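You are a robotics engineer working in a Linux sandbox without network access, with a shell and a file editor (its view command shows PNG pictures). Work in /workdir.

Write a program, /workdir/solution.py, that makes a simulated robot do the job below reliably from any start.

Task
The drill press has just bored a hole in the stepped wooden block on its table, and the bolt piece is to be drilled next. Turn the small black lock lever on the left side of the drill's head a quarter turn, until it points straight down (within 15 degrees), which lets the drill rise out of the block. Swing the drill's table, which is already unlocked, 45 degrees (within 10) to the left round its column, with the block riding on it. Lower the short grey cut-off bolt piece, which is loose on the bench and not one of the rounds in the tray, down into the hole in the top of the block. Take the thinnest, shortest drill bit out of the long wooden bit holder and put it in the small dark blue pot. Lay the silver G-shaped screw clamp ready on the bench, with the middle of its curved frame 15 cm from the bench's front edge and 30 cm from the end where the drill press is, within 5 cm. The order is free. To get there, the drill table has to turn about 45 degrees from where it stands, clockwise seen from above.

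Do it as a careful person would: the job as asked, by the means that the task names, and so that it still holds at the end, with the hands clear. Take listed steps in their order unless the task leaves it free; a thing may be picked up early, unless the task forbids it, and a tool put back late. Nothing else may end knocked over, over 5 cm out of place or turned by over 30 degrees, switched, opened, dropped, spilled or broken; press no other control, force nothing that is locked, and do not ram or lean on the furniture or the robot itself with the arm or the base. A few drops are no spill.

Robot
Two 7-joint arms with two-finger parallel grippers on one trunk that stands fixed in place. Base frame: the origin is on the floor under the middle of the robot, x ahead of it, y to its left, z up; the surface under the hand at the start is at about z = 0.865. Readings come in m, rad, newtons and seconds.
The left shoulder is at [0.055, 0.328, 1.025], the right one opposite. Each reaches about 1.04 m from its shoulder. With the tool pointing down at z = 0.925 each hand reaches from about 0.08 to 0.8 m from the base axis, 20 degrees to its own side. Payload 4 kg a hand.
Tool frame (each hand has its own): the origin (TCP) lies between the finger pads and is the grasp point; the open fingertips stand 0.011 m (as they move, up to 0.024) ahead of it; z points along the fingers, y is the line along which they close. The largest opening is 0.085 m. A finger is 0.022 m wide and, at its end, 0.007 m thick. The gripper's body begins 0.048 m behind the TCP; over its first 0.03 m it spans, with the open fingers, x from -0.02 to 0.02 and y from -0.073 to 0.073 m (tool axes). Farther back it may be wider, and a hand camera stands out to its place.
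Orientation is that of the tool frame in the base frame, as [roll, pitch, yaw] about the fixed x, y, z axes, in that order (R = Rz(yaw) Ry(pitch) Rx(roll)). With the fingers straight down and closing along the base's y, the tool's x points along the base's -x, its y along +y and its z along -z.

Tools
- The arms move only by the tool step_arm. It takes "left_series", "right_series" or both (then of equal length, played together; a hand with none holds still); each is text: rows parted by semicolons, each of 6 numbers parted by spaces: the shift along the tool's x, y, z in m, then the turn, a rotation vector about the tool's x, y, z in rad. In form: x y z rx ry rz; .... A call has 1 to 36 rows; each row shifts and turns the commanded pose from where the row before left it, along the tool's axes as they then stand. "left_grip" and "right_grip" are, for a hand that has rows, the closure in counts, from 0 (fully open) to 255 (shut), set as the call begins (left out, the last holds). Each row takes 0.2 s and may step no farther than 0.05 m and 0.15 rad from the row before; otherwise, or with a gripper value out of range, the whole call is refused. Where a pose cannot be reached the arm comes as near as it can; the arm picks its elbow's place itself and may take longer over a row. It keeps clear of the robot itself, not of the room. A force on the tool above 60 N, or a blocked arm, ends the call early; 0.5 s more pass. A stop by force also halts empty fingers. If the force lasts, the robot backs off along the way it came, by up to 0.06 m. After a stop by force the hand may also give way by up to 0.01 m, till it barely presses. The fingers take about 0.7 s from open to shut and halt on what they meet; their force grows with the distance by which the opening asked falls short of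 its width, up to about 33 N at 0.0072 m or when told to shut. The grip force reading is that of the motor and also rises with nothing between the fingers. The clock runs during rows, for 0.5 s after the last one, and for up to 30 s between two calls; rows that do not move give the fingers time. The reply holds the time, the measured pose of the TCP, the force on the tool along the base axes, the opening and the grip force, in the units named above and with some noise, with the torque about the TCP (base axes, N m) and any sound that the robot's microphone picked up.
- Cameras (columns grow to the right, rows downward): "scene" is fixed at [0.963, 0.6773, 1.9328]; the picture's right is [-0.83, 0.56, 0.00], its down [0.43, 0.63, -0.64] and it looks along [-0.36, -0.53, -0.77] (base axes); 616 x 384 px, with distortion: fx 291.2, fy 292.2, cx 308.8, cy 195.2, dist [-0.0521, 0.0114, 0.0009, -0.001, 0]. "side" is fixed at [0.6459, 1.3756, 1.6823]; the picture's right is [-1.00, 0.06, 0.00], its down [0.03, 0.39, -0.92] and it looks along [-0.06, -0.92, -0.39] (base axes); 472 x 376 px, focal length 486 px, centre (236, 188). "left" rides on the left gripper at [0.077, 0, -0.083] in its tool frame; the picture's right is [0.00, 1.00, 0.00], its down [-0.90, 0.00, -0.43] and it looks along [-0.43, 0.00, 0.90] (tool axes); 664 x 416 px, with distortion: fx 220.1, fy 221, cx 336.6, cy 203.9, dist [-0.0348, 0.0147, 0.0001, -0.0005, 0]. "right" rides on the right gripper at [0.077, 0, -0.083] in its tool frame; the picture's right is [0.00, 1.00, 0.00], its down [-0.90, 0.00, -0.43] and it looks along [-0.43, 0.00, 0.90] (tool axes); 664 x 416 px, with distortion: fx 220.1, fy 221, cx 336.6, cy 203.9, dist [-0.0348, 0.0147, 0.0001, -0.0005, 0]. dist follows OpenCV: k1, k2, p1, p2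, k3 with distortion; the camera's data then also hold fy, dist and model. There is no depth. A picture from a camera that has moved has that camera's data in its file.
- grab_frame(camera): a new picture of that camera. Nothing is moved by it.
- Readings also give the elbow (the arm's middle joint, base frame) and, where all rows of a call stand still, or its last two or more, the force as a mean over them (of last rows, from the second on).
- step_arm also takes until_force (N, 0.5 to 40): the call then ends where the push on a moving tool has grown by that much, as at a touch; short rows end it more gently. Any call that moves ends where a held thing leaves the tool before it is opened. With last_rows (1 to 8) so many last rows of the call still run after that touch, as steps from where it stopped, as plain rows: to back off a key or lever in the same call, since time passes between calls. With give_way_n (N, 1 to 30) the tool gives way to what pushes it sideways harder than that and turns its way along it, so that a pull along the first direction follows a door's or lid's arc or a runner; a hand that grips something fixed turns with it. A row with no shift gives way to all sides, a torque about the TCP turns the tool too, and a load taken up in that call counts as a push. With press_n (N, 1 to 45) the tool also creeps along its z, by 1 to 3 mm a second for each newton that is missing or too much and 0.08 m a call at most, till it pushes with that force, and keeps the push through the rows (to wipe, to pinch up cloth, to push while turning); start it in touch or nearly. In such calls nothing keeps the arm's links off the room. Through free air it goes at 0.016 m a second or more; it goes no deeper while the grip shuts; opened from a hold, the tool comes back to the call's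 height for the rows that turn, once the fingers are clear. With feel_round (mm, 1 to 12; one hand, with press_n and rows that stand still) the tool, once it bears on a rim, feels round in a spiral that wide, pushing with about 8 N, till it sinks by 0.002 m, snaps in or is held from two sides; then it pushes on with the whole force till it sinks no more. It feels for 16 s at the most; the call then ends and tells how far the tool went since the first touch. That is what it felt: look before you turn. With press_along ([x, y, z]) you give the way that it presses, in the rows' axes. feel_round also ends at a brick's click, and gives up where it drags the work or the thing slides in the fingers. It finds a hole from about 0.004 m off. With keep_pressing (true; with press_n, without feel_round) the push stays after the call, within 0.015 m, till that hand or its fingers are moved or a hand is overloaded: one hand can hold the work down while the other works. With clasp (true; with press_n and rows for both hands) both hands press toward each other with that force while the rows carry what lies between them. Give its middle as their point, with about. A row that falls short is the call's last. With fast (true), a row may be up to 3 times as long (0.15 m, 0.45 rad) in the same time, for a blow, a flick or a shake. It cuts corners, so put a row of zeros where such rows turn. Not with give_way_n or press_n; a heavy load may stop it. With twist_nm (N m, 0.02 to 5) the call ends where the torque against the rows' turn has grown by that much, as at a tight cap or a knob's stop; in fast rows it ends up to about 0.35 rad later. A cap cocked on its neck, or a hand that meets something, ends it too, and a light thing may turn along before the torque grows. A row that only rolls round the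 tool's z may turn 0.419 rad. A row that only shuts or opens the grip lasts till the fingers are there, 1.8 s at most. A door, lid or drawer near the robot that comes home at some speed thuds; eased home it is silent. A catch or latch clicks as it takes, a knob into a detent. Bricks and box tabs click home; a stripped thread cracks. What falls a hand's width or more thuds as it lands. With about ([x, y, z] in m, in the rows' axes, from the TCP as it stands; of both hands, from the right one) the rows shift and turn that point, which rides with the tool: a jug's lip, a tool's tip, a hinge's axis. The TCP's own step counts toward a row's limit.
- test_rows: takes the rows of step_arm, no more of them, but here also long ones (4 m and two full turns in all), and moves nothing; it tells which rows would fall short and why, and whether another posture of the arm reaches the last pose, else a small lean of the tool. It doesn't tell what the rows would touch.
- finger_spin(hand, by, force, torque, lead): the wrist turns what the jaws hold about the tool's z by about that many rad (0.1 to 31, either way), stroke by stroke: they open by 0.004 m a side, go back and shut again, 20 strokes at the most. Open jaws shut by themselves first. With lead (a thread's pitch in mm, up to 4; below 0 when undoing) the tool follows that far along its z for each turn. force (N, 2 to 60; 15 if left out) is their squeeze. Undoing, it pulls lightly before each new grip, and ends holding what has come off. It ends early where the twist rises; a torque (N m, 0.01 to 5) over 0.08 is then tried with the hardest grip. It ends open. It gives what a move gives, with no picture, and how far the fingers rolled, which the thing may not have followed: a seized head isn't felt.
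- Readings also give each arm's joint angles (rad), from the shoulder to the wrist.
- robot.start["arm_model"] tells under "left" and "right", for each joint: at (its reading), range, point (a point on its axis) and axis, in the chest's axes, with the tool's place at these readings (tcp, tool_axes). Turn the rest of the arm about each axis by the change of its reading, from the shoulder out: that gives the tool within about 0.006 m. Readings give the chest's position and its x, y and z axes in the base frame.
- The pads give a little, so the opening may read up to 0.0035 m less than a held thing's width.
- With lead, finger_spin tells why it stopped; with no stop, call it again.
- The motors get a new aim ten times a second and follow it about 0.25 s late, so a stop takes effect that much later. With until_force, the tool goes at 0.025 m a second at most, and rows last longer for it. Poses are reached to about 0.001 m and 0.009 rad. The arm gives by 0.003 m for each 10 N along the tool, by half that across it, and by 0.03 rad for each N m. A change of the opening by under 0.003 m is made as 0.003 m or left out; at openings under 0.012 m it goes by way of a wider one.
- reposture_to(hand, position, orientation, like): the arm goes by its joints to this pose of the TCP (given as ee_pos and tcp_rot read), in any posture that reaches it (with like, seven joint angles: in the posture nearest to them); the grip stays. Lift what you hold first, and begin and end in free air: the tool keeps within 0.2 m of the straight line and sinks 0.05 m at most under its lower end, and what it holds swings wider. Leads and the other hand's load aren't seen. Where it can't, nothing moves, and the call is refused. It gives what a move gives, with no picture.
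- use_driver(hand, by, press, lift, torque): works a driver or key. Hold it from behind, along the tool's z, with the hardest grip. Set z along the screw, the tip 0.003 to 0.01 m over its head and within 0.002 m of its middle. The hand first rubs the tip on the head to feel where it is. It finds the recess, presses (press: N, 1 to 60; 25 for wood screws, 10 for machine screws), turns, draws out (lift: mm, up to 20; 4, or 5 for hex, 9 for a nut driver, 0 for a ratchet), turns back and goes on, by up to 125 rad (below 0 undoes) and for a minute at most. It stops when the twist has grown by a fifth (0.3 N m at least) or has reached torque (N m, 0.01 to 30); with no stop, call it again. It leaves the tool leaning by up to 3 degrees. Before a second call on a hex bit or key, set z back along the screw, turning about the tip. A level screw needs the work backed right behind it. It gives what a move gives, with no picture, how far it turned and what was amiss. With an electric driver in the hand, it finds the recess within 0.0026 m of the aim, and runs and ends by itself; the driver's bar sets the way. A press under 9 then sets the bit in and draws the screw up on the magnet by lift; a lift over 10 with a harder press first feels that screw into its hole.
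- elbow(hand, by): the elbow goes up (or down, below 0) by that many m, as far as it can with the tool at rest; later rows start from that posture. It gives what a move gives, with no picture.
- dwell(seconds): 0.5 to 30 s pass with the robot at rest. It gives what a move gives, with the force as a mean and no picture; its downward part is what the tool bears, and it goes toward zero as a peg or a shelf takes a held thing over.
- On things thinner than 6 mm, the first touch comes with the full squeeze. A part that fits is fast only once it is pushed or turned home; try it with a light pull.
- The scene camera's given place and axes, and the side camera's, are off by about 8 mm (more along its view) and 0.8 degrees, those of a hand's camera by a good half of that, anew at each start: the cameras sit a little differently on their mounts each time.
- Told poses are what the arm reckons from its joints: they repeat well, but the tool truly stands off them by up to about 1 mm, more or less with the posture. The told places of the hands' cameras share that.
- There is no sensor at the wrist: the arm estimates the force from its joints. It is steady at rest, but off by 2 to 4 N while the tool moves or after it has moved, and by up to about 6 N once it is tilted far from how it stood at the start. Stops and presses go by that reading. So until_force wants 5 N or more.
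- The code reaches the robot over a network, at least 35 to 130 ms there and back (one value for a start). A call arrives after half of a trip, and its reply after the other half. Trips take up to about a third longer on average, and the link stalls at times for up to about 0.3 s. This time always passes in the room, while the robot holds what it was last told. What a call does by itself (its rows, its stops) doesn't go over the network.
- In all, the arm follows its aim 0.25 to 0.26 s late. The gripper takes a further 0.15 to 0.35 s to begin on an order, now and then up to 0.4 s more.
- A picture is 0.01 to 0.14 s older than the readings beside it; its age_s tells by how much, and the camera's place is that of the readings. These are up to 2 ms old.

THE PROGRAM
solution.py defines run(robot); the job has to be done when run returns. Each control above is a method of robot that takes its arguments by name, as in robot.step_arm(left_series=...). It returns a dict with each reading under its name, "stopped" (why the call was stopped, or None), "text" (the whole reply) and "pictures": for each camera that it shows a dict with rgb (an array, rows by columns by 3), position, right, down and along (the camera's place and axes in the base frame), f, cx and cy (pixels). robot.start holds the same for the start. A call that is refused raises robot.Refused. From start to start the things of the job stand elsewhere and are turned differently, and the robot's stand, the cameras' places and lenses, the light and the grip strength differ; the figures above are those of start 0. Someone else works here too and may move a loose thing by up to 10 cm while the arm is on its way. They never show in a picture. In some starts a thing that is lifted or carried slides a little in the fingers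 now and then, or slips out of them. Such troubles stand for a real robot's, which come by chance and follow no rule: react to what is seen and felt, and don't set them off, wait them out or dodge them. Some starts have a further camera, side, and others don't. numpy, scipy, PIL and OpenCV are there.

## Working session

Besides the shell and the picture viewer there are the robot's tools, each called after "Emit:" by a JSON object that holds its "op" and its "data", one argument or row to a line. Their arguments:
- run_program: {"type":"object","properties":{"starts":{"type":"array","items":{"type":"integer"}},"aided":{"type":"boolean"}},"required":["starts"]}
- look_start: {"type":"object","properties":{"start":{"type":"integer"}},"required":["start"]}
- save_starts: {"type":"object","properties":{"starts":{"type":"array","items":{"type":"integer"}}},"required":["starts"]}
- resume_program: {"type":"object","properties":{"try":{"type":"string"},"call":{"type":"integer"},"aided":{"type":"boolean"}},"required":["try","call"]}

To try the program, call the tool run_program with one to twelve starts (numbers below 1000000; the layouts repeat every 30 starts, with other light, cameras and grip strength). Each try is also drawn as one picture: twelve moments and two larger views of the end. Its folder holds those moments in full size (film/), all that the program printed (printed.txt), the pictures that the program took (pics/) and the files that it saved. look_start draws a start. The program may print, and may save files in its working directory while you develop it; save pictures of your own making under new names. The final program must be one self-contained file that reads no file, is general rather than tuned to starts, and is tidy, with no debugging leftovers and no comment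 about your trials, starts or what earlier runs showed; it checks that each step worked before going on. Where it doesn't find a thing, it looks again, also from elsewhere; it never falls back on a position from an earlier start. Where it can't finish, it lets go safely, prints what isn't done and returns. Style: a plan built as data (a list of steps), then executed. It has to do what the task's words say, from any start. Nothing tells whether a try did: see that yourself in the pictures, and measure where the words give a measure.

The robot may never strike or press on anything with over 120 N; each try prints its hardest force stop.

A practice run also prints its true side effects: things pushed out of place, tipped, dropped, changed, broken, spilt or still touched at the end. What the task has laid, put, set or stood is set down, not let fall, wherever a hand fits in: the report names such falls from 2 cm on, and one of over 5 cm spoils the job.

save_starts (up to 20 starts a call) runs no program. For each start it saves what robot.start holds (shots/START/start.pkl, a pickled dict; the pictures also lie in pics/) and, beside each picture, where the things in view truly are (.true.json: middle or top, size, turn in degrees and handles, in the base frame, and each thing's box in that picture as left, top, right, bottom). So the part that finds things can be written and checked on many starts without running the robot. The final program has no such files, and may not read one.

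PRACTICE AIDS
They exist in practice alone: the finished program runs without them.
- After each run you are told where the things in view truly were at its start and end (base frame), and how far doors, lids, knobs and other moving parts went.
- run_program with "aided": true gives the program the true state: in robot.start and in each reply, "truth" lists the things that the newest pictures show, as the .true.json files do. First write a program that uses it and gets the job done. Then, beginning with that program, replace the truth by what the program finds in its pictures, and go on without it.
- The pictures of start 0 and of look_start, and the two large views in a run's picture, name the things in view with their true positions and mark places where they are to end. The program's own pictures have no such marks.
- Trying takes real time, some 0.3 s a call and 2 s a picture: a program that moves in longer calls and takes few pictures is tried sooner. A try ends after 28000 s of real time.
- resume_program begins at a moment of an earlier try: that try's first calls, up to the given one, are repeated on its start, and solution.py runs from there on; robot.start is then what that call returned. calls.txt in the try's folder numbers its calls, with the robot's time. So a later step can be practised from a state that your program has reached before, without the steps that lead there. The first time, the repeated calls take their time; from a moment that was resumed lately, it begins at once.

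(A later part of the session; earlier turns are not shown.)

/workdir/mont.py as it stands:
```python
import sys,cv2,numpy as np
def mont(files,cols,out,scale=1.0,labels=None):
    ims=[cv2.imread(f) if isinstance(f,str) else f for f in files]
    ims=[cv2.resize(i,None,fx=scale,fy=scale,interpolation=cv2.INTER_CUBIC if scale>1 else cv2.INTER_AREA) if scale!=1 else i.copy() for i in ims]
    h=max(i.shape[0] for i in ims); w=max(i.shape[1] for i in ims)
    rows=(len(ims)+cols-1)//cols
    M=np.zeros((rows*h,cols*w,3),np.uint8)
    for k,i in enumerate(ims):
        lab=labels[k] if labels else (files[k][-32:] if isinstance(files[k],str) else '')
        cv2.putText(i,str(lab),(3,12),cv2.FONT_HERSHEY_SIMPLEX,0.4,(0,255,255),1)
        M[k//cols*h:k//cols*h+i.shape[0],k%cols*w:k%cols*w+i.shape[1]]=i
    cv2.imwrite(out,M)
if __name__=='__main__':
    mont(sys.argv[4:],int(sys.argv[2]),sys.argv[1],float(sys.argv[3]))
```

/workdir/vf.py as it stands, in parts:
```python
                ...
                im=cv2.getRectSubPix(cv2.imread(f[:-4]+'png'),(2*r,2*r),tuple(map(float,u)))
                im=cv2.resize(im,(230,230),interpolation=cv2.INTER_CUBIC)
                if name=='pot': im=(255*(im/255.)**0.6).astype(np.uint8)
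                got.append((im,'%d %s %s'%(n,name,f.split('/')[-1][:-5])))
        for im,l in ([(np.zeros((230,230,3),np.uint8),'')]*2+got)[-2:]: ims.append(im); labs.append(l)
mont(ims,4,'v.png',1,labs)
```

Emit:
{"op": "run_program", "data": {
  "starts": [255,256,257,258,259,260]
}}

```text
start 255: the program ran to its end; ended at 486 s after 218 calls; force stops 0; side effects: none; picture: runs/083_start255/film.png
truly, at the start (base frame, m): quill lock lever middle [0.61, -0.253, 1.272], turned to 90.0 degrees (shut 0.0, open 90.0); drill table middle [0.676, -0.297, 0.978], turned to 0.0 degrees (shut 0.0, open 60.0); cut-off bolt piece middle [0.425, 0.046, 0.878], turned -143.0 degrees; holding block bore top [0.652, -0.311, 1.009], turned -90.0 degrees; 3 mm drill bit middle [0.91, 0.436, 0.903], turned 30.0 degrees; dip pot middle [1.017, 0.059, 0.89], turned -13.0 degrees; rusty screw clamp middle [0.551, 0.211, 0.877], turned -93.0 degrees; workbench top [0.65, 0.54, 0.865], turned -90.0 degrees; stop button middle [0.592, -0.335, 1.289], slid to -0.0 (shut 0.0, open 0.004); start button middle [0.589, -0.297, 1.289], slid to -0.0 (shut 0.0, open 0.004); chuck sleeve middle [0.652, -0.311, 1.155], turned to 0.0 degrees (shut -290.0, open 700.0); 9.5 mm drill bit middle [0.652, -0.311, 1.089], turned -90.0 degrees; speed dial middle [0.582, -0.317, 1.319], turned to -0.0 degrees (shut 0.0, open 220.0); chuck collar middle [0.652, -0.311, 1.179], turned to -0.0 degrees (shut 0.0, open 360.0); vice screw middle [0.57, 0.369, 0.908], turned to -0.0 degrees (shut -4200.0, open 3540.0); quill middle [0.652, -0.311, 1.256], slid to -0.0 (shut -0.036, open 0.014)
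truly, at the end (base frame, m): quill lock lever middle [0.635, -0.251, 1.247], turned to -0.0 degrees (shut 0.0, open 90.0); drill table middle [0.709, -0.223, 0.978], turned to 45.8 degrees (shut 0.0, open 60.0); cut-off bolt piece middle [0.685, -0.215, 1.023], turned -53.0 degrees; holding block bore top [0.685, -0.215, 1.009], turned -139.0 degrees; dip pot middle [1.017, 0.059, 0.89], turned -13.0 degrees; rusty screw clamp middle [0.34, -0.084, 0.877], turned -92.0 degrees; workbench top [0.65, 0.54, 0.865], turned -90.0 degrees; pine offcut middle [0.55, 0.69, 0.875], turned -78.0 degrees; vice jaw middle [0.57, 0.46, 0.897], slid to -0.0 (shut -0.035, open 0.03); stop button middle [0.592, -0.335, 1.289], slid to -0.0 (shut 0.0, open 0.004); pine packer middle [0.64, 0.68, 0.881], turned -98.0 degrees; drill vice middle [0.57, 0.447, 0.893], turned -90.0 degrees; speed dial middle [0.582, -0.317, 1.319], turned to -0.0 degrees (shut 0.0, open 220.0); feed handle middle [0.692, -0.393, 1.298], turned to -121.3 degrees (shut -122.0, open 48.0); start button middle [0.589, -0.297, 1.289], slid to -0.0 (shut 0.0, open 0.004); chuck sleeve middle [0.652, -0.311, 1.191], turned to 0.0 degrees (shut -290.0, open 700.0)
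truly, parts that move: quill lock lever turns from 0 (shut) to 90 (open) degrees: 90 at the start, -0 to 90 on the way, -0 at the end; drill table turns from 0 (shut) to 60 (open) degrees: 0 at the start, 0 to 45.8 on the way, 45.8 at the end; stop button slides from 0 (shut) to 4 (open) mm: -0 at the start, -0 to -0 on the way, -0 at the end; start button slides from 0 (shut) to 4 (open) mm: -0 at the start, -0 to -0 on the way, -0 at the end; chuck sleeve turns from -290 (shut) to 700 (open) degrees: 0 at the start, 0 to 0 on the way, 0 at the end; speed dial turns from 0 (shut) to 220 (open) degrees: -0 at the start, -0 to -0 on the way, -0 at the end; chuck collar turns from 0 (shut) to 360 (open) degrees: -0 at the start, -0 to -0 on the way, -0 at the end; vice screw turns from -4200 (shut) to 3540 (open) degrees: -0 at the start, -0 to -0 on the way, -0 at the end
The job is done.

start 256: the program ran to its end; ended at 469 s after 213 calls; force stops 0; side effects: none; picture: runs/083_start256/film.png
truly, at the start (base frame, m): quill lock lever middle [0.61, -0.153, 1.272], turned to 90.0 degrees (shut 0.0, open 90.0); drill table middle [0.676, -0.197, 0.978], turned to 0.0 degrees (shut 0.0, open 60.0); cut-off bolt piece middle [0.327, -0.033, 0.878], turned 37.0 degrees; holding block bore top [0.652, -0.211, 1.009], turned -90.0 degrees; 3 mm drill bit middle [0.91, 0.536, 0.903], turned 30.0 degrees; dip pot middle [0.714, 0.23, 0.89], turned 141.0 degrees; rusty screw clamp middle [0.552, 0.245, 0.877], turned -90.0 degrees; workbench top [0.65, 0.64, 0.865], turned -90.0 degrees; stop button middle [0.592, -0.235, 1.289], slid to -0.0 (shut 0.0, open 0.004); start button middle [0.589, -0.197, 1.289], slid to -0.0 (shut 0.0,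 open 0.004); chuck sleeve middle [0.652, -0.211, 1.155], turned to 0.0 degrees (shut -290.0, open 700.0); speed dial middle [0.582, -0.217, 1.319], turned to -0.0 degrees (shut 0.0, open 220.0); clamp pad middle [0.515, 0.234, 0.877], slid to 0.0 (shut -0.034, open 0.058); 9.5 mm drill bit middle [0.652, -0.211, 1.089], turned -90.0 degrees; chuck collar middle [0.652, -0.211, 1.179], turned to -0.0 degrees (shut 0.0, open 360.0); vice screw middle [0.57, 0.469, 0.908], turned to -0.0 degrees (shut -4200.0, open 3540.0)
truly, at the end (base frame, m): quill lock lever middle [0.635, -0.151, 1.247], turned to -0.0 degrees (shut 0.0, open 90.0); drill table middle [0.708, -0.124, 0.978], turned to 44.9 degrees (shut 0.0, open 60.0); holding block bore top [0.682, -0.117, 1.009], turned -133.0 degrees; dip pot middle [0.714, 0.23, 0.89], turned 141.0 degrees; rusty screw clamp middle [0.339, 0.012, 0.877], turned -90.0 degrees; workbench top [0.65, 0.64, 0.865], turned -90.0 degrees; vice jaw middle [0.57, 0.56, 0.897], slid to -0.0 (shut -0.035, open 0.03); drill vice middle [0.57, 0.547, 0.893], turned -90.0 degrees; vice screw middle [0.57, 0.469, 0.908], turned to -0.0 degrees (shut -4200.0, open 3540.0)
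truly, parts that move: quill lock lever turns from 0 (shut) to 90 (open) degrees: 90 at the start, -0 to 90 on the way, -0 at the end; drill table turns from 0 (shut) to 60 (open) degrees: 0 at the start, 0 to 44.9 on the way, 44.9 at the end; stop button slides from 0 (shut) to 4 (open) mm: -0 at the start, -0 to -0 on the way, -0 at the end; start button slides from 0 (shut) to 4 (open) mm: -0 at the start, -0 to -0 on the way, -0 at the end; chuck sleeve turns from -290 (shut) to 700 (open) degrees: 0 at the start, 0 to 0 on the way, 0 at the end; speed dial turns from 0 (shut) to 220 (open) degrees: -0 at the start, -0 to -0 on the way, -0 at the end; clamp pad slides from -34 (shut) to 58 (open) mm: 0 at the start, 0 to 0 on the way, -0 at the end; chuck collar turns from 0 (shut) to 360 (open) degrees: -0 at the start, -0 to -0 on the way, -0 at the end
The job is done.

start 257: the program ran to its end; ended at 479 s after 212 calls; force stops 0; side effects: none; picture: runs/083_start257/film.png
truly, at the start (base frame, m): quill lock lever middle [0.66, -0.453, 1.272], turned to 90.0 degrees (shut 0.0, open 90.0); drill table middle [0.726, -0.497, 0.978], turned to 0.0 degrees (shut 0.0, open 60.0); cut-off bolt piece middle [0.488, -0.35, 0.878], turned -3.0 degrees; holding block bore top [0.702, -0.511, 1.009], turned -90.0 degrees; dip pot middle [0.778, -0.074, 0.89], turned -126.0 degrees; rusty screw clamp middle [0.602, -0.055, 0.877], turned -90.0 degrees; workbench top [0.7, 0.34, 0.865], turned -90.0 degrees; vice jaw middle [0.62, 0.26, 0.897], slid to -0.0 (shut -0.035, open 0.03); start button middle [0.639, -0.497, 1.289], slid to -0.0 (shut 0.0, open 0.004); clamp screw middle [0.565, -0.161, 0.878], turned to -0.0 degrees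 (shut -6120.0, open 10440.0); drill vice middle [0.62, 0.247, 0.893], turned -90.0 degrees; speed dial middle [0.632, -0.517, 1.319], turned to -0.0 degrees (shut 0.0, open 220.0); vice screw middle [0.62, 0.169, 0.908], turned to -0.0 degrees (shut -4200.0, open 3540.0); stop button middle [0.642, -0.535, 1.289], slid to -0.0 (shut 0.0, open 0.004); chuck sleeve middle [0.702, -0.511, 1.155], turned to 0.0 degrees (shut -290.0, open 700.0); pine offcut middle [0.6, 0.49, 0.875], turned -78.0 degrees
truly, at the end (base frame, m): quill lock lever middle [0.685, -0.451, 1.247], turned to -0.0 degrees (shut 0.0, open 90.0); drill table middle [0.758, -0.424, 0.978], turned to 44.6 degrees (shut 0.0, open 60.0); holding block bore top [0.733, -0.417, 1.009], turned -136.0 degrees; 3 mm drill bit middle [0.786, -0.063, 0.898], turned -9.0 degrees; dip pot middle [0.778, -0.074, 0.89], turned -126.0 degrees; rusty screw clamp middle [0.391, -0.287, 0.877], turned -90.0 degrees; stop button middle [0.642, -0.535, 1.289], slid to -0.0 (shut 0.0, open 0.004); speed dial middle [0.632, -0.517, 1.319], turned to -0.0 degrees (shut 0.0, open 220.0); start button middle [0.639, -0.497, 1.289], slid to -0.0 (shut 0.0, open 0.004); chuck sleeve middle [0.702, -0.511, 1.191], turned to 0.0 degrees (shut -290.0, open 700.0); chuck collar middle [0.702, -0.511, 1.215], turned to -0.0 degrees (shut 0.0, open 360.0); 9.5 mm drill bit middle [0.702, -0.511, 1.125], turned -90.0 degrees; quill middle [0.702, -0.511, 1.292], slid to -0.036 (shut -0.036, open 0.014); feed handle middle [0.742, -0.593, 1.298], turned to -121.3 degrees (shut -122.0, open 48.0); clamp screw middle [0.355, -0.393, 0.878], turned to 0.0 degrees (shut -6120.0, open 10440.0); pine offcut middle [0.6, 0.49, 0.875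], turned -78.0 degrees
truly, parts that move: quill lock lever turns from 0 (shut) to 90 (open) degrees: 90 at the start, -0 to 90 on the way, -0 at the end; drill table turns from 0 (shut) to 60 (open) degrees: 0 at the start, 0 to 44.6 on the way, 44.6 at the end; vice jaw slides from -35 (shut) to 30 (open) mm: -0 at the start, -0 to -0 on the way, -0 at the end; start button slides from 0 (shut) to 4 (open) mm: -0 at the start, -0 to -0 on the way, -0 at the end; clamp screw turns from -6120 (shut) to 10440 (open) degrees: -0 at the start, -0 to -0 on the way, 0 at the end; speed dial turns from 0 (shut) to 220 (open) degrees: -0 at the start, -0 to -0 on the way, -0 at the end; vice screw turns from -4200 (shut) to 3540 (open) degrees: -0 at the start, -0 to -0 on the way, -0 at the end; stop button slides from 0 (shut) to 4 (open) mm: -0 at the start, -0 to -0 on the way, -0 at the end
The job is done.

start 258: the program ran to its end; ended at 493 s after 214 calls; force stops 0; side effects: none; picture: runs/083_start258/film.png
truly, at the start (base frame, m): quill lock lever middle [0.71, -0.303, 1.272], turned to 90.0 degrees (shut 0.0, open 90.0); drill table middle [0.776, -0.347, 0.978], turned to 0.0 degrees (shut 0.0, open 60.0); cut-off bolt piece middle [0.679, -0.177, 0.878], turned 61.0 degrees; holding block bore top [0.752, -0.361, 1.009], turned -90.0 degrees; dip pot middle [0.747, 0.072, 0.89], turned -20.0 degrees; rusty screw clamp middle [0.652, 0.095, 0.877], turned -90.0 degrees; workbench top [0.75, 0.49, 0.865], turned -90.0 degrees; start button middle [0.689, -0.347, 1.289], slid to -0.0 (shut 0.0, open 0.004); stop button middle [0.692, -0.385, 1.289], slid to -0.0 (shut 0.0, open 0.004); speed dial middle [0.682, -0.367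, 1.319], turned to -0.0 degrees (shut 0.0, open 220.0); vice screw middle [0.67, 0.319, 0.908], turned to -0.0 degrees (shut -4200.0, open 3540.0); chuck sleeve middle [0.752, -0.361, 1.155], turned to 0.0 degrees (shut -290.0, open 700.0); 9.5 mm drill bit middle [0.752, -0.361, 1.089], turned -90.0 degrees; chuck collar middle [0.752, -0.361, 1.179], turned to -0.0 degrees (shut 0.0, open 360.0); vice jaw middle [0.67, 0.41, 0.897], slid to -0.0 (shut -0.035, open 0.03); drill vice middle [0.67, 0.397, 0.893], turned -90.0 degrees
truly, at the end (base frame, m): quill lock lever middle [0.735, -0.301, 1.247], turned to -0.0 degrees (shut 0.0, open 90.0); drill table middle [0.808, -0.273, 0.978], turned to 45.0 degrees (shut 0.0, open 60.0); holding block bore top [0.78, -0.266, 1.009], turned -136.0 degrees; 3 mm drill bit middle [0.76, 0.068, 0.897], turned -22.0 degrees; dip pot middle [0.747, 0.072, 0.89], turned -20.0 degrees; rusty screw clamp middle [0.44, -0.132, 0.877], turned -93.0 degrees; workbench top [0.75, 0.49, 0.865], turned -90.0 degrees; pine offcut middle [0.65, 0.64, 0.875], turned -78.0 degrees; stop button middle [0.692, -0.385, 1.289], slid to -0.0 (shut 0.0, open 0.004); pine packer middle [0.74, 0.63, 0.881], turned -98.0 degrees; speed dial middle [0.682, -0.367, 1.319], turned to -0.0 degrees (shut 0.0, open 220.0); start button middle [0.689, -0.347, 1.289], slid to -0.0 (shut 0.0, open 0.004)
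truly, parts that move: quill lock lever turns from 0 (shut) to 90 (open) degrees: 90 at the start, -0 to 90 on the way, -0 at the end; drill table turns from 0 (shut) to 60 (open) degrees: 0 at the start, 0 to 45 on the way, 45 at the end; start button slides from 0 (shut) to 4 (open) mm: -0 at the start, -0 to -0 on the way, -0 at the end; stop button slides from 0 (shut) to 4 (open) mm: -0 at the start, -0 to -0 on the way, -0 at the end; speed dial turns from 0 (shut) to 220 (open) degrees: -0 at the start, -0 to -0 on the way, -0 at the end; vice screw turns from -4200 (shut) to 3540 (open) degrees: -0 at the start, -0 to -0 on the way, -0 at the end; chuck sleeve turns from -290 (shut) to 700 (open) degrees: 0 at the start, 0 to 0 on the way, 0 at the end; chuck collar turns from 0 (shut) to 360 (open) degrees: -0 at the start, -0 to -0 on the way, -0 at the end
The job is done.

start 259: the program ran to its end; ended at 513 s after 237 calls; force stops 0; side effects: none; picture: runs/083_start259/film.png
truly, at the start (base frame, m): quill lock lever middle [0.66, -0.153, 1.272], turned to 90.0 degrees (shut 0.0, open 90.0); drill table middle [0.726, -0.197, 0.978], turned to 0.0 degrees (shut 0.0, open 60.0); cut-off bolt piece middle [0.733, -0.067, 0.878], turned -17.0 degrees; holding block bore top [0.702, -0.211, 1.009], turned -90.0 degrees; 3 mm drill bit middle [0.96, 0.536, 0.903], turned 30.0 degrees; dip pot middle [0.773, 0.211, 0.89], turned 161.0 degrees; rusty screw clamp middle [0.602, 0.245, 0.877], turned -90.0 degrees; workbench top [0.7, 0.64, 0.865], turned -90.0 degrees; stop button middle [0.642, -0.235, 1.289], slid to -0.0 (shut 0.0, open 0.004); clamp pad middle [0.565, 0.234, 0.877], slid to 0.0 (shut -0.034, open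 0.058); start button middle [0.639, -0.197, 1.289], slid to -0.0 (shut 0.0, open 0.004); speed dial middle [0.632, -0.217, 1.319], turned to -0.0 degrees (shut 0.0, open 220.0); chuck sleeve middle [0.702, -0.211, 1.155], turned to 0.0 degrees (shut -290.0, open 700.0); 9.5 mm drill bit middle [0.702, -0.211, 1.089], turned -90.0 degrees; chuck collar middle [0.702, -0.211, 1.179], turned to -0.0 degrees (shut 0.0, open 360.0); vice screw middle [0.62, 0.469, 0.908], turned to -0.0 degrees (shut -4200.0, open 3540.0)
truly, at the end (base frame, m): quill lock lever middle [0.683, -0.151, 1.247], turned to 2.4 degrees (shut 0.0, open 90.0); drill table middle [0.758, -0.124, 0.978], turned to 44.6 degrees (shut 0.0, open 60.0); holding block bore top [0.732, -0.118, 1.009], turned -139.0 degrees; dip pot middle [0.773, 0.211, 0.89], turned 161.0 degrees; rusty screw clamp middle [0.391, 0.012, 0.877], turned -89.0 degrees; workbench top [0.7, 0.64, 0.865], turned -90.0 degrees; vice jaw middle [0.62, 0.56, 0.897], slid to -0.0 (shut -0.035, open 0.03); drill vice middle [0.62, 0.547, 0.893], turned -90.0 degrees; vice screw middle [0.62, 0.469, 0.908], turned to -0.0 degrees (shut -4200.0, open 3540.0)
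truly, parts that move: quill lock lever turns from 0 (shut) to 90 (open) degrees: 90 at the start, 2.4 to 90 on the way, 2.4 at the end; drill table turns from 0 (shut) to 60 (open) degrees: 0 at the start, 0 to 44.6 on the way, 44.6 at the end; stop button slides from 0 (shut) to 4 (open) mm: -0 at the start, -0 to -0 on the way, -0 at the end; clamp pad slides from -34 (shut) to 58 (open) mm: 0 at the start, 0 to 0 on the way, -0 at the end; start button slides from 0 (shut) to 4 (open) mm: -0 at the start, -0 to -0 on the way, -0 at the end; speed dial turns from 0 (shut) to 220 (open) degrees: -0 at the start, -0 to -0 on the way, -0 at the end; chuck sleeve turns from -290 (shut) to 700 (open) degrees: 0 at the start, 0 to 0 on the way, 0 at the end; chuck collar turns from 0 (shut) to 360 (open) degrees: -0 at the start, -0 to -0 on the way, -0 at the end
The job is done.

start 260: the program ran to its end; ended at 505 s after 222 calls; force stops 0; side effects: none; picture: runs/083_start260/film.png
truly, at the start (base frame, m): quill lock lever middle [0.61, -0.303, 1.272], turned to 90.0 degrees (shut 0.0, open 90.0); drill table middle [0.676, -0.347, 0.978], turned to 0.0 degrees (shut 0.0, open 60.0); cut-off bolt piece middle [0.627, -0.037, 0.878], turned -28.0 degrees; holding block bore top [0.652, -0.361, 1.009], turned -90.0 degrees; 3 mm drill bit middle [0.91, 0.386, 0.903], turned 30.0 degrees; dip pot middle [0.833, -0.1, 0.89], turned -4.0 degrees; rusty screw clamp middle [0.552, 0.095, 0.877], turned -90.0 degrees; workbench top [0.65, 0.49, 0.865], turned -90.0 degrees; chuck sleeve middle [0.652, -0.361, 1.155], turned to 0.0 degrees (shut -290.0, open 700.0); 9.5 mm drill bit middle [0.652, -0.361, 1.089], turned -90.0 degrees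; chuck collar middle [0.652, -0.361, 1.179], turned to -0.0 degrees (shut 0.0, open 360.0); vice screw middle [0.57, 0.319, 0.908], turned to -0.0 degrees (shut -4200.0, open 3540.0); split holding block middle [0.652, -0.355, 1.01], turned -90.0 degrees; quill middle [0.652, -0.361, 1.256], slid to -0.0 (shut -0.036, open 0.014); vice jaw middle [0.57, 0.41, 0.897], slid to -0.0 (shut -0.035, open 0.03); drill vice middle [0.57, 0.397, 0.893], turned -90.0 degrees
truly, at the end (base frame, m): quill lock lever middle [0.635, -0.301, 1.247], turned to -0.0 degrees (shut 0.0, open 90.0); drill table middle [0.708, -0.274, 0.978], turned to 44.4 degrees (shut 0.0, open 60.0); holding block bore top [0.68, -0.266, 1.009], turned -136.0 degrees; dip pot middle [0.833, -0.1, 0.89], turned -4.0 degrees; rusty screw clamp middle [0.34, -0.138, 0.877], turned -90.0 degrees; workbench top [0.65, 0.49, 0.865], turned -90.0 degrees; feed handle middle [0.692, -0.443, 1.298], turned to -121.3 degrees (shut -122.0, open 48.0); chuck sleeve middle [0.652, -0.361, 1.191], turned to 0.0 degrees (shut -290.0, open 700.0); chuck collar middle [0.652, -0.361, 1.215], turned to -0.0 degrees (shut 0.0, open 360.0); 9.5 mm drill bit middle [0.652, -0.361, 1.125], turned -90.0 degrees; quill middle [0.652, -0.361, 1.292], slid to -0.036 (shut -0.036, open 0.014); vice jaw middle [0.57, 0.41, 0.897], slid to -0.0 (shut -0.035, open 0.03); drill vice middle [0.57, 0.397, 0.893], turned -90.0 degrees
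truly, parts that move: quill lock lever turns from 0 (shut) to 90 (open) degrees: 90 at the start, -0 to 90 on the way, -0 at the end; drill table turns from 0 (shut) to 60 (open) degrees: 0 at the start, 0 to 44.4 on the way, 44.4 at the end; chuck sleeve turns from -290 (shut) to 700 (open) degrees: 0 at the start, 0 to 0 on the way, 0 at the end; chuck collar turns from 0 (shut) to 360 (open) degrees: -0 at the start, -0 to -0 on the way, -0 at the end; vice screw turns from -4200 (shut) to 3540 (open) degrees: -0 at the start, -0 to -0 on the way, -0 at the end; quill slides from -36 (shut) to 14 (open) mm: -0 at the start, -36 to -0 on the way, -36 at the end; vice jaw slides from -35 (shut) to 30 (open) mm: -0 at the start, -0 to -0 on the way, -0 at the end; clamp pad slides from -34 (shut) to 58 (open) mm: 0 at the start, 0 to 0 on the way, 0 at the end
The job is done.
```

```bash
cd /workdir && sed -i 's/(230,230)/(170,170)/g; s/(230,230,3)/(170,170,3)/; s/mont(ims,4,/mont(ims,8,/' vf.py && python3 vf.py 083
```

```text
(no output)
```

View /workdir/v.png

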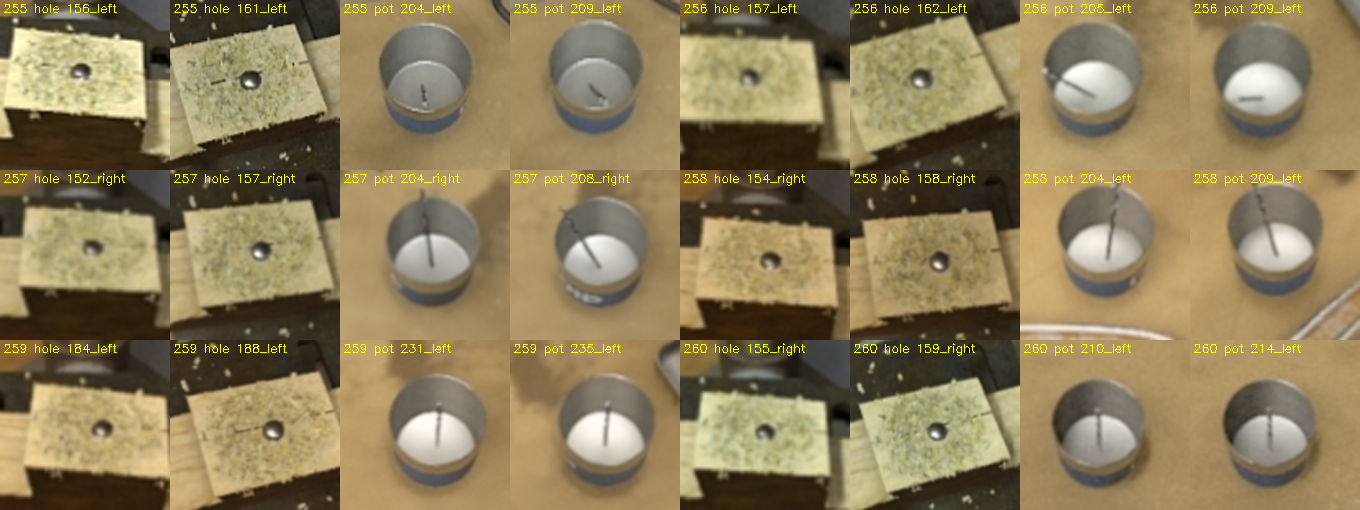

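Emit:
{"op": "run_program", "data": {
  "starts": [261,262,263,264,265,266]
}}

```text
start 261: the program ran to its end; ended at 644 s after 314 calls; force stops 0; side effects: none; picture: runs/084_start261/film.png
truly, at the start (base frame, m): quill lock lever middle [0.61, -0.303, 1.272], turned to 90.0 degrees (shut 0.0, open 90.0); drill table middle [0.676, -0.347, 0.978], turned to 0.0 degrees (shut 0.0, open 60.0); cut-off bolt piece middle [0.35, -0.109, 0.878], turned 112.0 degrees; holding block bore top [0.652, -0.361, 1.009], turned -90.0 degrees; 3 mm drill bit middle [0.91, 0.386, 0.903], turned 30.0 degrees; dip pot middle [0.828, -0.129, 0.89], turned 62.0 degrees; rusty screw clamp middle [0.552, 0.095, 0.877], turned -90.0 degrees; workbench top [0.65, 0.49, 0.865], turned -90.0 degrees; start button middle [0.589, -0.347, 1.289], slid to -0.0 (shut 0.0, open 0.004); stop button middle [0.592, -0.385, 1.289], slid to -0.0 (shut 0.0, open 0.004); chuck sleeve middle [0.652, -0.361, 1.155], turned to 0.0 degrees (shut -290.0, open 700.0); 9.5 mm drill bit middle [0.652, -0.361, 1.089], turned -90.0 degrees; chuck collar middle [0.652, -0.361, 1.179], turned to -0.0 degrees (shut 0.0, open 360.0); speed dial middle [0.582, -0.367, 1.319], turned to -0.0 degrees (shut 0.0, open 220.0); vice screw middle [0.57, 0.319, 0.908], turned to -0.0 degrees (shut -4200.0, open 3540.0); split holding block middle [0.652, -0.355, 1.01], turned -90.0 degrees
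truly, at the end (base frame, m): quill lock lever middle [0.635, -0.301, 1.247], turned to -0.0 degrees (shut 0.0, open 90.0); drill table middle [0.708, -0.274, 0.978], turned to 44.8 degrees (shut 0.0, open 60.0); holding block bore top [0.681, -0.267, 1.009], turned -138.0 degrees; 3 mm drill bit middle [0.842, -0.133, 0.897], turned 51.0 degrees; dip pot middle [0.828, -0.129, 0.89], turned 62.0 degrees; rusty screw clamp middle [0.341, -0.136, 0.877], turned -90.0 degrees; workbench top [0.65, 0.49, 0.865], turned -90.0 degrees; pine offcut middle [0.55, 0.64, 0.875], turned -78.0 degrees; stop button middle [0.592, -0.385, 1.289], slid to -0.0 (shut 0.0, open 0.004); pine packer middle [0.64, 0.63, 0.881], turned -98.0 degrees; speed dial middle [0.582, -0.367, 1.319], turned to -0.0 degrees (shut 0.0, open 220.0); start button middle [0.589, -0.347, 1.289], slid to -0.0 (shut 0.0, open 0.004); feed handle middle [0.692, -0.443, 1.298], turned to -121.3 degrees (shut -122.0, open 48.0); chuck sleeve middle [0.652, -0.361, 1.191], turned to 0.0 degrees (shut -290.0, open 700.0); chuck collar middle [0.652, -0.361, 1.215], turned to -0.0 degrees (shut 0.0, open 360.0); 9.5 mm drill bit middle [0.652, -0.361, 1.125], turned -90.0 degrees
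truly, parts that move: quill lock lever turns from 0 (shut) to 90 (open) degrees: 90 at the start, -0 to 90 on the way, -0 at the end; drill table turns from 0 (shut) to 60 (open) degrees: 0 at the start, 0 to 44.9 on the way, 44.8 at the end; start button slides from 0 (shut) to 4 (open) mm: -0 at the start, -0 to -0 on the way, -0 at the end; stop button slides from 0 (shut) to 4 (open) mm: -0 at the start, -0 to -0 on the way, -0 at the end; chuck sleeve turns from -290 (shut) to 700 (open) degrees: 0 at the start, 0 to 0 on the way, 0 at the end; chuck collar turns from 0 (shut) to 360 (open) degrees: -0 at the start, -0 to -0 on the way, -0 at the end; speed dial turns from 0 (shut) to 220 (open) degrees: -0 at the start, -0 to -0 on the way, -0 at the end; vice screw turns from -4200 (shut) to 3540 (open) degrees: -0 at the start, -0 to -0 on the way, -0 at the end
put the bit in the pot: the bit slipped out of the fingers
put the bit in the pot: the bit did not come between the fingers
The job is done.

start 262: the program ran to its end; ended at 651 s after 311 calls; force stops 0; side effects: none; picture: runs/084_start262/film.png
truly, at the start (base frame, m): quill lock lever middle [0.66, -0.253, 1.272], turned to 90.0 degrees (shut 0.0, open 90.0); drill table middle [0.726, -0.297, 0.978], turned to 0.0 degrees (shut 0.0, open 60.0); cut-off bolt piece middle [0.633, -0.182, 0.878], turned 48.0 degrees; holding block bore top [0.702, -0.311, 1.009], turned -90.0 degrees; 3 mm drill bit middle [0.96, 0.436, 0.903], turned 30.0 degrees; dip pot middle [0.875, 0.25, 0.89], turned 81.0 degrees; rusty screw clamp middle [0.602, 0.145, 0.877], turned -90.0 degrees; workbench top [0.7, 0.54, 0.865], turned -90.0 degrees; start button middle [0.639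, -0.297, 1.289], slid to -0.0 (shut 0.0, open 0.004); stop button middle [0.642, -0.335, 1.289], slid to -0.0 (shut 0.0, open 0.004); speed dial middle [0.632, -0.317, 1.319], turned to -0.0 degrees (shut 0.0, open 220.0); chuck sleeve middle [0.702, -0.311, 1.155], turned to 0.0 degrees (shut -290.0, open 700.0); 9.5 mm drill bit middle [0.702, -0.311, 1.089], turned -90.0 degrees; chuck collar middle [0.702, -0.311, 1.179], turned to -0.0 degrees (shut 0.0, open 360.0); vice screw middle [0.62, 0.369, 0.908], turned to -0.0 degrees (shut -4200.0, open 3540.0); quill middle [0.702, -0.311, 1.256], slid to -0.0 (shut -0.036, open 0.014)
truly, at the end (base frame, m): quill lock lever middle [0.685, -0.251, 1.247], turned to -0.0 degrees (shut 0.0, open 90.0); drill table middle [0.758, -0.224, 0.978], turned to 44.9 degrees (shut 0.0, open 60.0); holding block bore top [0.728, -0.224, 1.009], turned -139.0 degrees; dip pot middle [0.875, 0.25, 0.89], turned 81.0 degrees; rusty screw clamp middle [0.388, -0.08, 0.877], turned -110.0 degrees; workbench top [0.7, 0.54, 0.865], turned -90.0 degrees; pine offcut middle [0.6, 0.69, 0.875], turned -78.0 degrees; pine packer middle [0.69, 0.68, 0.881], turned -98.0 degrees; vice jaw middle [0.62, 0.46, 0.897], slid to -0.0 (shut -0.035, open 0.03); stop button middle [0.642, -0.335, 1.289], slid to -0.0 (shut 0.0, open 0.004); drill vice middle [0.62, 0.447, 0.893], turned -90.0 degrees; speed dial middle [0.632, -0.317, 1.319], turned to -0.0 degrees (shut 0.0, open 220.0); pine strip middle [0.77, 0.7, 0.871], turned -86.0 degrees; start button middle [0.639, -0.297, 1.289], slid to -0.0 (shut 0.0, open 0.004)
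truly, parts that move: quill lock lever turns from 0 (shut) to 90 (open) degrees: 90 at the start, -0 to 90 on the way, -0 at the end; drill table turns from 0 (shut) to 60 (open) degrees: 0 at the start, 0 to 44.9 on the way, 44.9 at the end; start button slides from 0 (shut) to 4 (open) mm: -0 at the start, -0 to -0 on the way, -0 at the end; stop button slides from 0 (shut) to 4 (open) mm: -0 at the start, -0 to -0 on the way, -0 at the end; speed dial turns from 0 (shut) to 220 (open) degrees: -0 at the start, -0 to -0 on the way, -0 at the end; chuck sleeve turns from -290 (shut) to 700 (open) degrees: 0 at the start, 0 to 0 on the way, 0 at the end; chuck collar turns from 0 (shut) to 360 (open) degrees: -0 at the start, -0 to -0 on the way, -0 at the end; vice screw turns from -4200 (shut) to 3540 (open) degrees: -0 at the start, -0 to -0 on the way, -0 at the end
put the bit in the pot: the bit slipped out of the fingers
put the bit in the pot: the bit slipped out of the fingers
lay the clamp ready: the clamp did not come between the fingers
The job is done.

start 263: the program ran to its end; ended at 445 s after 215 calls; force stops 0; side effects: none; picture: runs/084_start263/film.png
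truly, at the start (base frame, m): quill lock lever middle [0.61, -0.403, 1.272], turned to 90.0 degrees (shut 0.0, open 90.0); drill table middle [0.676, -0.447, 0.978], turned to 0.0 degrees (shut 0.0, open 60.0); cut-off bolt piece middle [0.278, -0.232, 0.878], turned -16.0 degrees; holding block bore top [0.652, -0.461, 1.009], turned -90.0 degrees; dip pot middle [1.002, 0.077, 0.89], turned 130.0 degrees; rusty screw clamp middle [0.536, -0.003, 0.877], turned -92.0 degrees; workbench top [0.65, 0.39, 0.865], turned -90.0 degrees; start button middle [0.589, -0.447, 1.289], slid to -0.0 (shut 0.0, open 0.004); vice jaw middle [0.57, 0.31, 0.897], slid to -0.0 (shut -0.035, open 0.03); chuck sleeve middle [0.652, -0.461, 1.155], turned to 0.0 degrees (shut -290.0, open 700.0); 9.5 mm drill bit middle [0.652, -0.461, 1.089], turned -90.0 degrees; stop button middle [0.592, -0.485, 1.289], slid to -0.0 (shut 0.0, open 0.004); chuck collar middle [0.652, -0.461, 1.179], turned to -0.0 degrees (shut 0.0, open 360.0); speed dial middle [0.582, -0.467, 1.319], turned to -0.0 degrees (shut 0.0, open 220.0); vice screw middle [0.57, 0.219, 0.908], turned to -0.0 degrees (shut -4200.0, open 3540.0); drill vice middle [0.57, 0.297, 0.893], turned -90.0 degrees
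truly, at the end (base frame, m): quill lock lever middle [0.635, -0.401, 1.247], turned to -0.0 degrees (shut 0.0, open 90.0); drill table middle [0.708, -0.374, 0.978], turned to 44.7 degrees (shut 0.0, open 60.0); cut-off bolt piece middle [0.681, -0.367, 1.023], turned -30.0 degrees; holding block bore top [0.681, -0.367, 1.009], turned -137.0 degrees; dip pot middle [1.002, 0.077, 0.89], turned 130.0 degrees; rusty screw clamp middle [0.341, -0.234, 0.877], turned -92.0 degrees; workbench top [0.65, 0.39, 0.865], turned -90.0 degrees; pine offcut middle [0.55, 0.54, 0.875], turned -78.0 degrees; stop button middle [0.592, -0.485, 1.289], slid to -0.0 (shut 0.0, open 0.004); speed dial middle [0.582, -0.467, 1.319], turned to -0.0 degrees (shut 0.0, open 220.0); hammer middle [0.59, 0.76, 0.881], turned 0.0 degrees; start button middle [0.589, -0.447, 1.289], slid to -0.0 (shut 0.0, open 0.004); hand brush middle [0.63, 0.92, 0.904], turned 0.0 degrees; pine packer middle [0.64, 0.53, 0.881], turned -98.0 degrees; chuck sleeve middle [0.652, -0.461, 1.191], turned to 0.0 degrees (shut -290.0, open 700.0); chuck collar middle [0.652, -0.461, 1.215], turned to -0.0 degrees (shut 0.0, open 360.0)
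truly, parts that move: quill lock lever turns from 0 (shut) to 90 (open) degrees: 90 at the start, -0 to 90 on the way, -0 at the end; drill table turns from 0 (shut) to 60 (open) degrees: 0 at the start, 0 to 44.7 on the way, 44.7 at the end; start button slides from 0 (shut) to 4 (open) mm: -0 at the start, -0 to -0 on the way, -0 at the end; vice jaw slides from -35 (shut) to 30 (open) mm: -0 at the start, -0 to -0 on the way, -0 at the end; chuck sleeve turns from -290 (shut) to 700 (open) degrees: 0 at the start, 0 to 0 on the way, 0 at the end; stop button slides from 0 (shut) to 4 (open) mm: -0 at the start, -0 to -0 on the way, -0 at the end; chuck collar turns from 0 (shut) to 360 (open) degrees: -0 at the start, -0 to -0 on the way, -0 at the end; speed dial turns from 0 (shut) to 220 (open) degrees: -0 at the start, -0 to -0 on the way, -0 at the end
The job is done.

start 264: the program ran to its end; ended at 497 s after 245 calls; force stops 0; side effects: none; picture: runs/084_start264/film.png
truly, at the start (base frame, m): quill lock lever middle [0.61, -0.203, 1.272], turned to 90.0 degrees (shut 0.0, open 90.0); drill table middle [0.676, -0.247, 0.978], turned to 0.0 degrees (shut 0.0, open 60.0); cut-off bolt piece middle [0.295, -0.006, 0.878], turned -34.0 degrees; holding block bore top [0.652, -0.261, 1.009], turned -90.0 degrees; 3 mm drill bit middle [0.91, 0.486, 0.903], turned 30.0 degrees; dip pot middle [0.822, 0.094, 0.89], turned -25.0 degrees; rusty screw clamp middle [0.569, 0.093, 0.877], turned -80.0 degrees; workbench top [0.65, 0.59, 0.865], turned -90.0 degrees; stop button middle [0.592, -0.285, 1.289], slid to -0.0 (shut 0.0, open 0.004); start button middle [0.589, -0.247, 1.289], slid to -0.0 (shut 0.0, open 0.004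); chuck sleeve middle [0.652, -0.261, 1.155], turned to 0.0 degrees (shut -290.0, open 700.0); 9.5 mm drill bit middle [0.652, -0.261, 1.089], turned -90.0 degrees; speed dial middle [0.582, -0.267, 1.319], turned to -0.0 degrees (shut 0.0, open 220.0); chuck collar middle [0.652, -0.261, 1.179], turned to -0.0 degrees (shut 0.0, open 360.0); vice screw middle [0.57, 0.419, 0.908], turned to -0.0 degrees (shut -4200.0, open 3540.0); quill middle [0.652, -0.261, 1.256], slid to -0.0 (shut -0.036, open 0.014)
truly, at the end (base frame, m): quill lock lever middle [0.635, -0.201, 1.247], turned to -0.0 degrees (shut 0.0, open 90.0); drill table middle [0.71, -0.172, 0.978], turned to 46.2 degrees (shut 0.0, open 60.0); holding block bore top [0.691, -0.161, 1.009], turned -140.0 degrees; dip pot middle [0.822, 0.094, 0.89], turned -25.0 degrees; rusty screw clamp middle [0.346, -0.038, 0.877], turned -61.0 degrees; workbench top [0.65, 0.59, 0.865], turned -90.0 degrees; pine offcut middle [0.55, 0.74, 0.875], turned -78.0 degrees; vice jaw middle [0.57, 0.51, 0.897], slid to -0.0 (shut -0.035, open 0.03); drill vice middle [0.57, 0.497, 0.893], turned -90.0 degrees; vice screw middle [0.57, 0.419, 0.908], turned to -0.0 degrees (shut -4200.0, open 3540.0); pine packer middle [0.64, 0.73, 0.881], turned -98.0 degrees; stop button middle [0.592, -0.285, 1.289], slid to -0.0 (shut 0.0, open 0.004); feed handle middle [0.692, -0.343, 1.298], turned to -121.3 degrees (shut -122.0, open 48.0)
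truly, parts that move: quill lock lever turns from 0 (shut) to 90 (open) degrees: 90 at the start, -0 to 90 on the way, -0 at the end; drill table turns from 0 (shut) to 60 (open) degrees: 0 at the start, 0 to 46.2 on the way, 46.2 at the end; stop button slides from 0 (shut) to 4 (open) mm: -0 at the start, -0 to -0 on the way, -0 at the end; start button slides from 0 (shut) to 4 (open) mm: -0 at the start, -0 to -0 on the way, -0 at the end; chuck sleeve turns from -290 (shut) to 700 (open) degrees: 0 at the start, 0 to 0 on the way, 0 at the end; speed dial turns from 0 (shut) to 220 (open) degrees: -0 at the start, -0 to -0 on the way, -0 at the end; chuck collar turns from 0 (shut) to 360 (open) degrees: -0 at the start, -0 to -0 on the way, -0 at the end; vice screw turns from -4200 (shut) to 3540 (open) degrees: -0 at the start, -0 to -0 on the way, -0 at the end
lay the clamp ready: the clamp did not come between the fingers
The job is done.

start 265: the program ran to its end; ended at 533 s after 246 calls; force stops 0; side effects: none; picture: runs/084_start265/film.png
truly, at the start (base frame, m): quill lock lever middle [0.61, -0.403, 1.272], turned to 90.0 degrees (shut 0.0, open 90.0); drill table middle [0.676, -0.447, 0.978], turned to 0.0 degrees (shut 0.0, open 60.0); cut-off bolt piece middle [0.568, -0.087, 0.878], turned 25.0 degrees; holding block bore top [0.652, -0.461, 1.009], turned -90.0 degrees; dip pot middle [1.003, -0.08, 0.89], turned -55.0 degrees; rusty screw clamp middle [0.541, 0.038, 0.877], turned -84.0 degrees; workbench top [0.65, 0.39, 0.865], turned -90.0 degrees; start button middle [0.589, -0.447, 1.289], slid to -0.0 (shut 0.0, open 0.004); vice jaw middle [0.57, 0.31, 0.897], slid to -0.0 (shut -0.035, open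 0.03); chuck sleeve middle [0.652, -0.461, 1.155], turned to 0.0 degrees (shut -290.0, open 700.0); 9.5 mm drill bit middle [0.652, -0.461, 1.089], turned -90.0 degrees; chuck collar middle [0.652, -0.461, 1.179], turned to -0.0 degrees (shut 0.0, open 360.0); speed dial middle [0.582, -0.467, 1.319], turned to -0.0 degrees (shut 0.0, open 220.0); vice screw middle [0.57, 0.219, 0.908], turned to -0.0 degrees (shut -4200.0, open 3540.0); drill vice middle [0.57, 0.297, 0.893], turned -90.0 degrees; split holding block middle [0.652, -0.455, 1.01], turned -90.0 degrees
truly, at the end (base frame, m): quill lock lever middle [0.635, -0.401, 1.247], turned to -0.0 degrees (shut 0.0, open 90.0); drill table middle [0.709, -0.373, 0.978], turned to 45.2 degrees (shut 0.0, open 60.0); holding block bore top [0.677, -0.373, 1.009], turned -137.0 degrees; dip pot middle [1.003, -0.08, 0.89], turned -55.0 degrees; rusty screw clamp middle [0.343, -0.236, 0.877], turned -85.0 degrees; speed dial middle [0.582, -0.467, 1.319], turned to -0.0 degrees (shut 0.0, open 220.0); start button middle [0.589, -0.447, 1.289], slid to -0.0 (shut 0.0, open 0.004); chuck sleeve middle [0.652, -0.461, 1.191], turned to 0.0 degrees (shut -290.0, open 700.0); chuck collar middle [0.652, -0.461, 1.215], turned to -0.0 degrees (shut 0.0, open 360.0); 9.5 mm drill bit middle [0.652, -0.461, 1.125], turned -90.0 degrees; quill middle [0.652, -0.461, 1.292], slid to -0.036 (shut -0.036, open 0.014); feed handle middle [0.692, -0.543, 1.298], turned to -121.3 degrees (shut -122.0, open 48.0); clamp screw middle [0.316, -0.345, 0.878], turned to 0.0 degrees (shut -6120.0, open 10440.0); split holding block middle [0.682, -0.369, 1.01], turned -137.0 degrees
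truly, parts that move: quill lock lever turns from 0 (shut) to 90 (open) degrees: 90 at the start, -0 to 90 on the way, -0 at the end; drill table turns from 0 (shut) to 60 (open) degrees: 0 at the start, 0 to 45.2 on the way, 45.2 at the end; start button slides from 0 (shut) to 4 (open) mm: -0 at the start, -0 to -0 on the way, -0 at the end; vice jaw slides from -35 (shut) to 30 (open) mm: -0 at the start, -0 to -0 on the way, 0 at the end; chuck sleeve turns from -290 (shut) to 700 (open) degrees: 0 at the start, 0 to 0 on the way, 0 at the end; chuck collar turns from 0 (shut) to 360 (open) degrees: -0 at the start, -0 to -0 on the way, -0 at the end; speed dial turns from 0 (shut) to 220 (open) degrees: -0 at the start, -0 to -0 on the way, -0 at the end; vice screw turns from -4200 (shut) to 3540 (open) degrees: -0 at the start, -0 to -0 on the way, 0 at the end
lay the clamp ready: the clamp did not come between the fingers
The job is done.

start 266: the program ran to its end; ended at 460 s after 221 calls; force stops 0; side effects: none; picture: runs/084_start266/film.png
truly, at the start (base frame, m): quill lock lever middle [0.61, -0.403, 1.272], turned to 90.0 degrees (shut 0.0, open 90.0); drill table middle [0.676, -0.447, 0.978], turned to 0.0 degrees (shut 0.0, open 60.0); cut-off bolt piece middle [0.381, -0.223, 0.878], turned 121.0 degrees; holding block bore top [0.652, -0.461, 1.009], turned -90.0 degrees; dip pot middle [1.01, 0.069, 0.89], turned 98.0 degrees; rusty screw clamp middle [0.552, -0.005, 0.877], turned -90.0 degrees; workbench top [0.65, 0.39, 0.865], turned -90.0 degrees; start button middle [0.589, -0.447, 1.289], slid to -0.0 (shut 0.0, open 0.004); vice jaw middle [0.57, 0.31, 0.897], slid to -0.0 (shut -0.035, open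 0.03); chuck sleeve middle [0.652, -0.461, 1.155], turned to 0.0 degrees (shut -290.0, open 700.0); 9.5 mm drill bit middle [0.652, -0.461, 1.089], turned -90.0 degrees; chuck collar middle [0.652, -0.461, 1.179], turned to -0.0 degrees (shut 0.0, open 360.0); speed dial middle [0.582, -0.467, 1.319], turned to -0.0 degrees (shut 0.0, open 220.0); vice screw middle [0.57, 0.219, 0.908], turned to -0.0 degrees (shut -4200.0, open 3540.0); drill vice middle [0.57, 0.297, 0.893], turned -90.0 degrees; split holding block middle [0.652, -0.455, 1.01], turned -90.0 degrees
truly, at the end (base frame, m): quill lock lever middle [0.635, -0.401, 1.247], turned to -0.0 degrees (shut 0.0, open 90.0); drill table middle [0.708, -0.374, 0.978], turned to 44.5 degrees (shut 0.0, open 60.0); holding block bore top [0.679, -0.367, 1.009], turned -137.0 degrees; 3 mm drill bit middle [1.008, 0.069, 0.891], turned 17.0 degrees; dip pot middle [1.01, 0.069, 0.89], turned 98.0 degrees; rusty screw clamp middle [0.34, -0.232, 0.877], turned -89.0 degrees; workbench top [0.65, 0.39, 0.865], turned -90.0 degrees; speed dial middle [0.582, -0.467, 1.319], turned to -0.0 degrees (shut 0.0, open 220.0); start button middle [0.589, -0.447, 1.289], slid to -0.0 (shut 0.0, open 0.004); chuck sleeve middle [0.652, -0.461, 1.191], turned to 0.0 degrees (shut -290.0, open 700.0); chuck collar middle [0.652, -0.461, 1.215], turned to -0.0 degrees (shut 0.0, open 360.0); 9.5 mm drill bit middle [0.652, -0.461, 1.125], turned -90.0 degrees; quill middle [0.652, -0.461, 1.292], slid to -0.036 (shut -0.036, open 0.014); feed handle middle [0.692, -0.543, 1.298], turned to -121.3 degrees (shut -122.0, open 48.0); pine offcut middle [0.55, 0.54, 0.875], turned -78.0 degrees; hammer middle [0.59, 0.76, 0.881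], turned 0.0 degrees
truly, parts that move: quill lock lever turns from 0 (shut) to 90 (open) degrees: 90 at the start, -0 to 90 on the way, -0 at the end; drill table turns from 0 (shut) to 60 (open) degrees: 0 at the start, 0 to 44.5 on the way, 44.5 at the end; start button slides from 0 (shut) to 4 (open) mm: -0 at the start, -0 to -0 on the way, -0 at the end; vice jaw slides from -35 (shut) to 30 (open) mm: -0 at the start, -0 to -0 on the way, -0 at the end; chuck sleeve turns from -290 (shut) to 700 (open) degrees: 0 at the start, 0 to 0 on the way, 0 at the end; chuck collar turns from 0 (shut) to 360 (open) degrees: -0 at the start, -0 to -0 on the way, -0 at the end; speed dial turns from 0 (shut) to 220 (open) degrees: -0 at the start, -0 to -0 on the way, -0 at the end; vice screw turns from -4200 (shut) to 3540 (open) degrees: -0 at the start, -0 to -0 on the way, -0 at the end
The job is done.
```

```bash
cd /workdir && python3 vf.py 084
```

```text
(no output)
```

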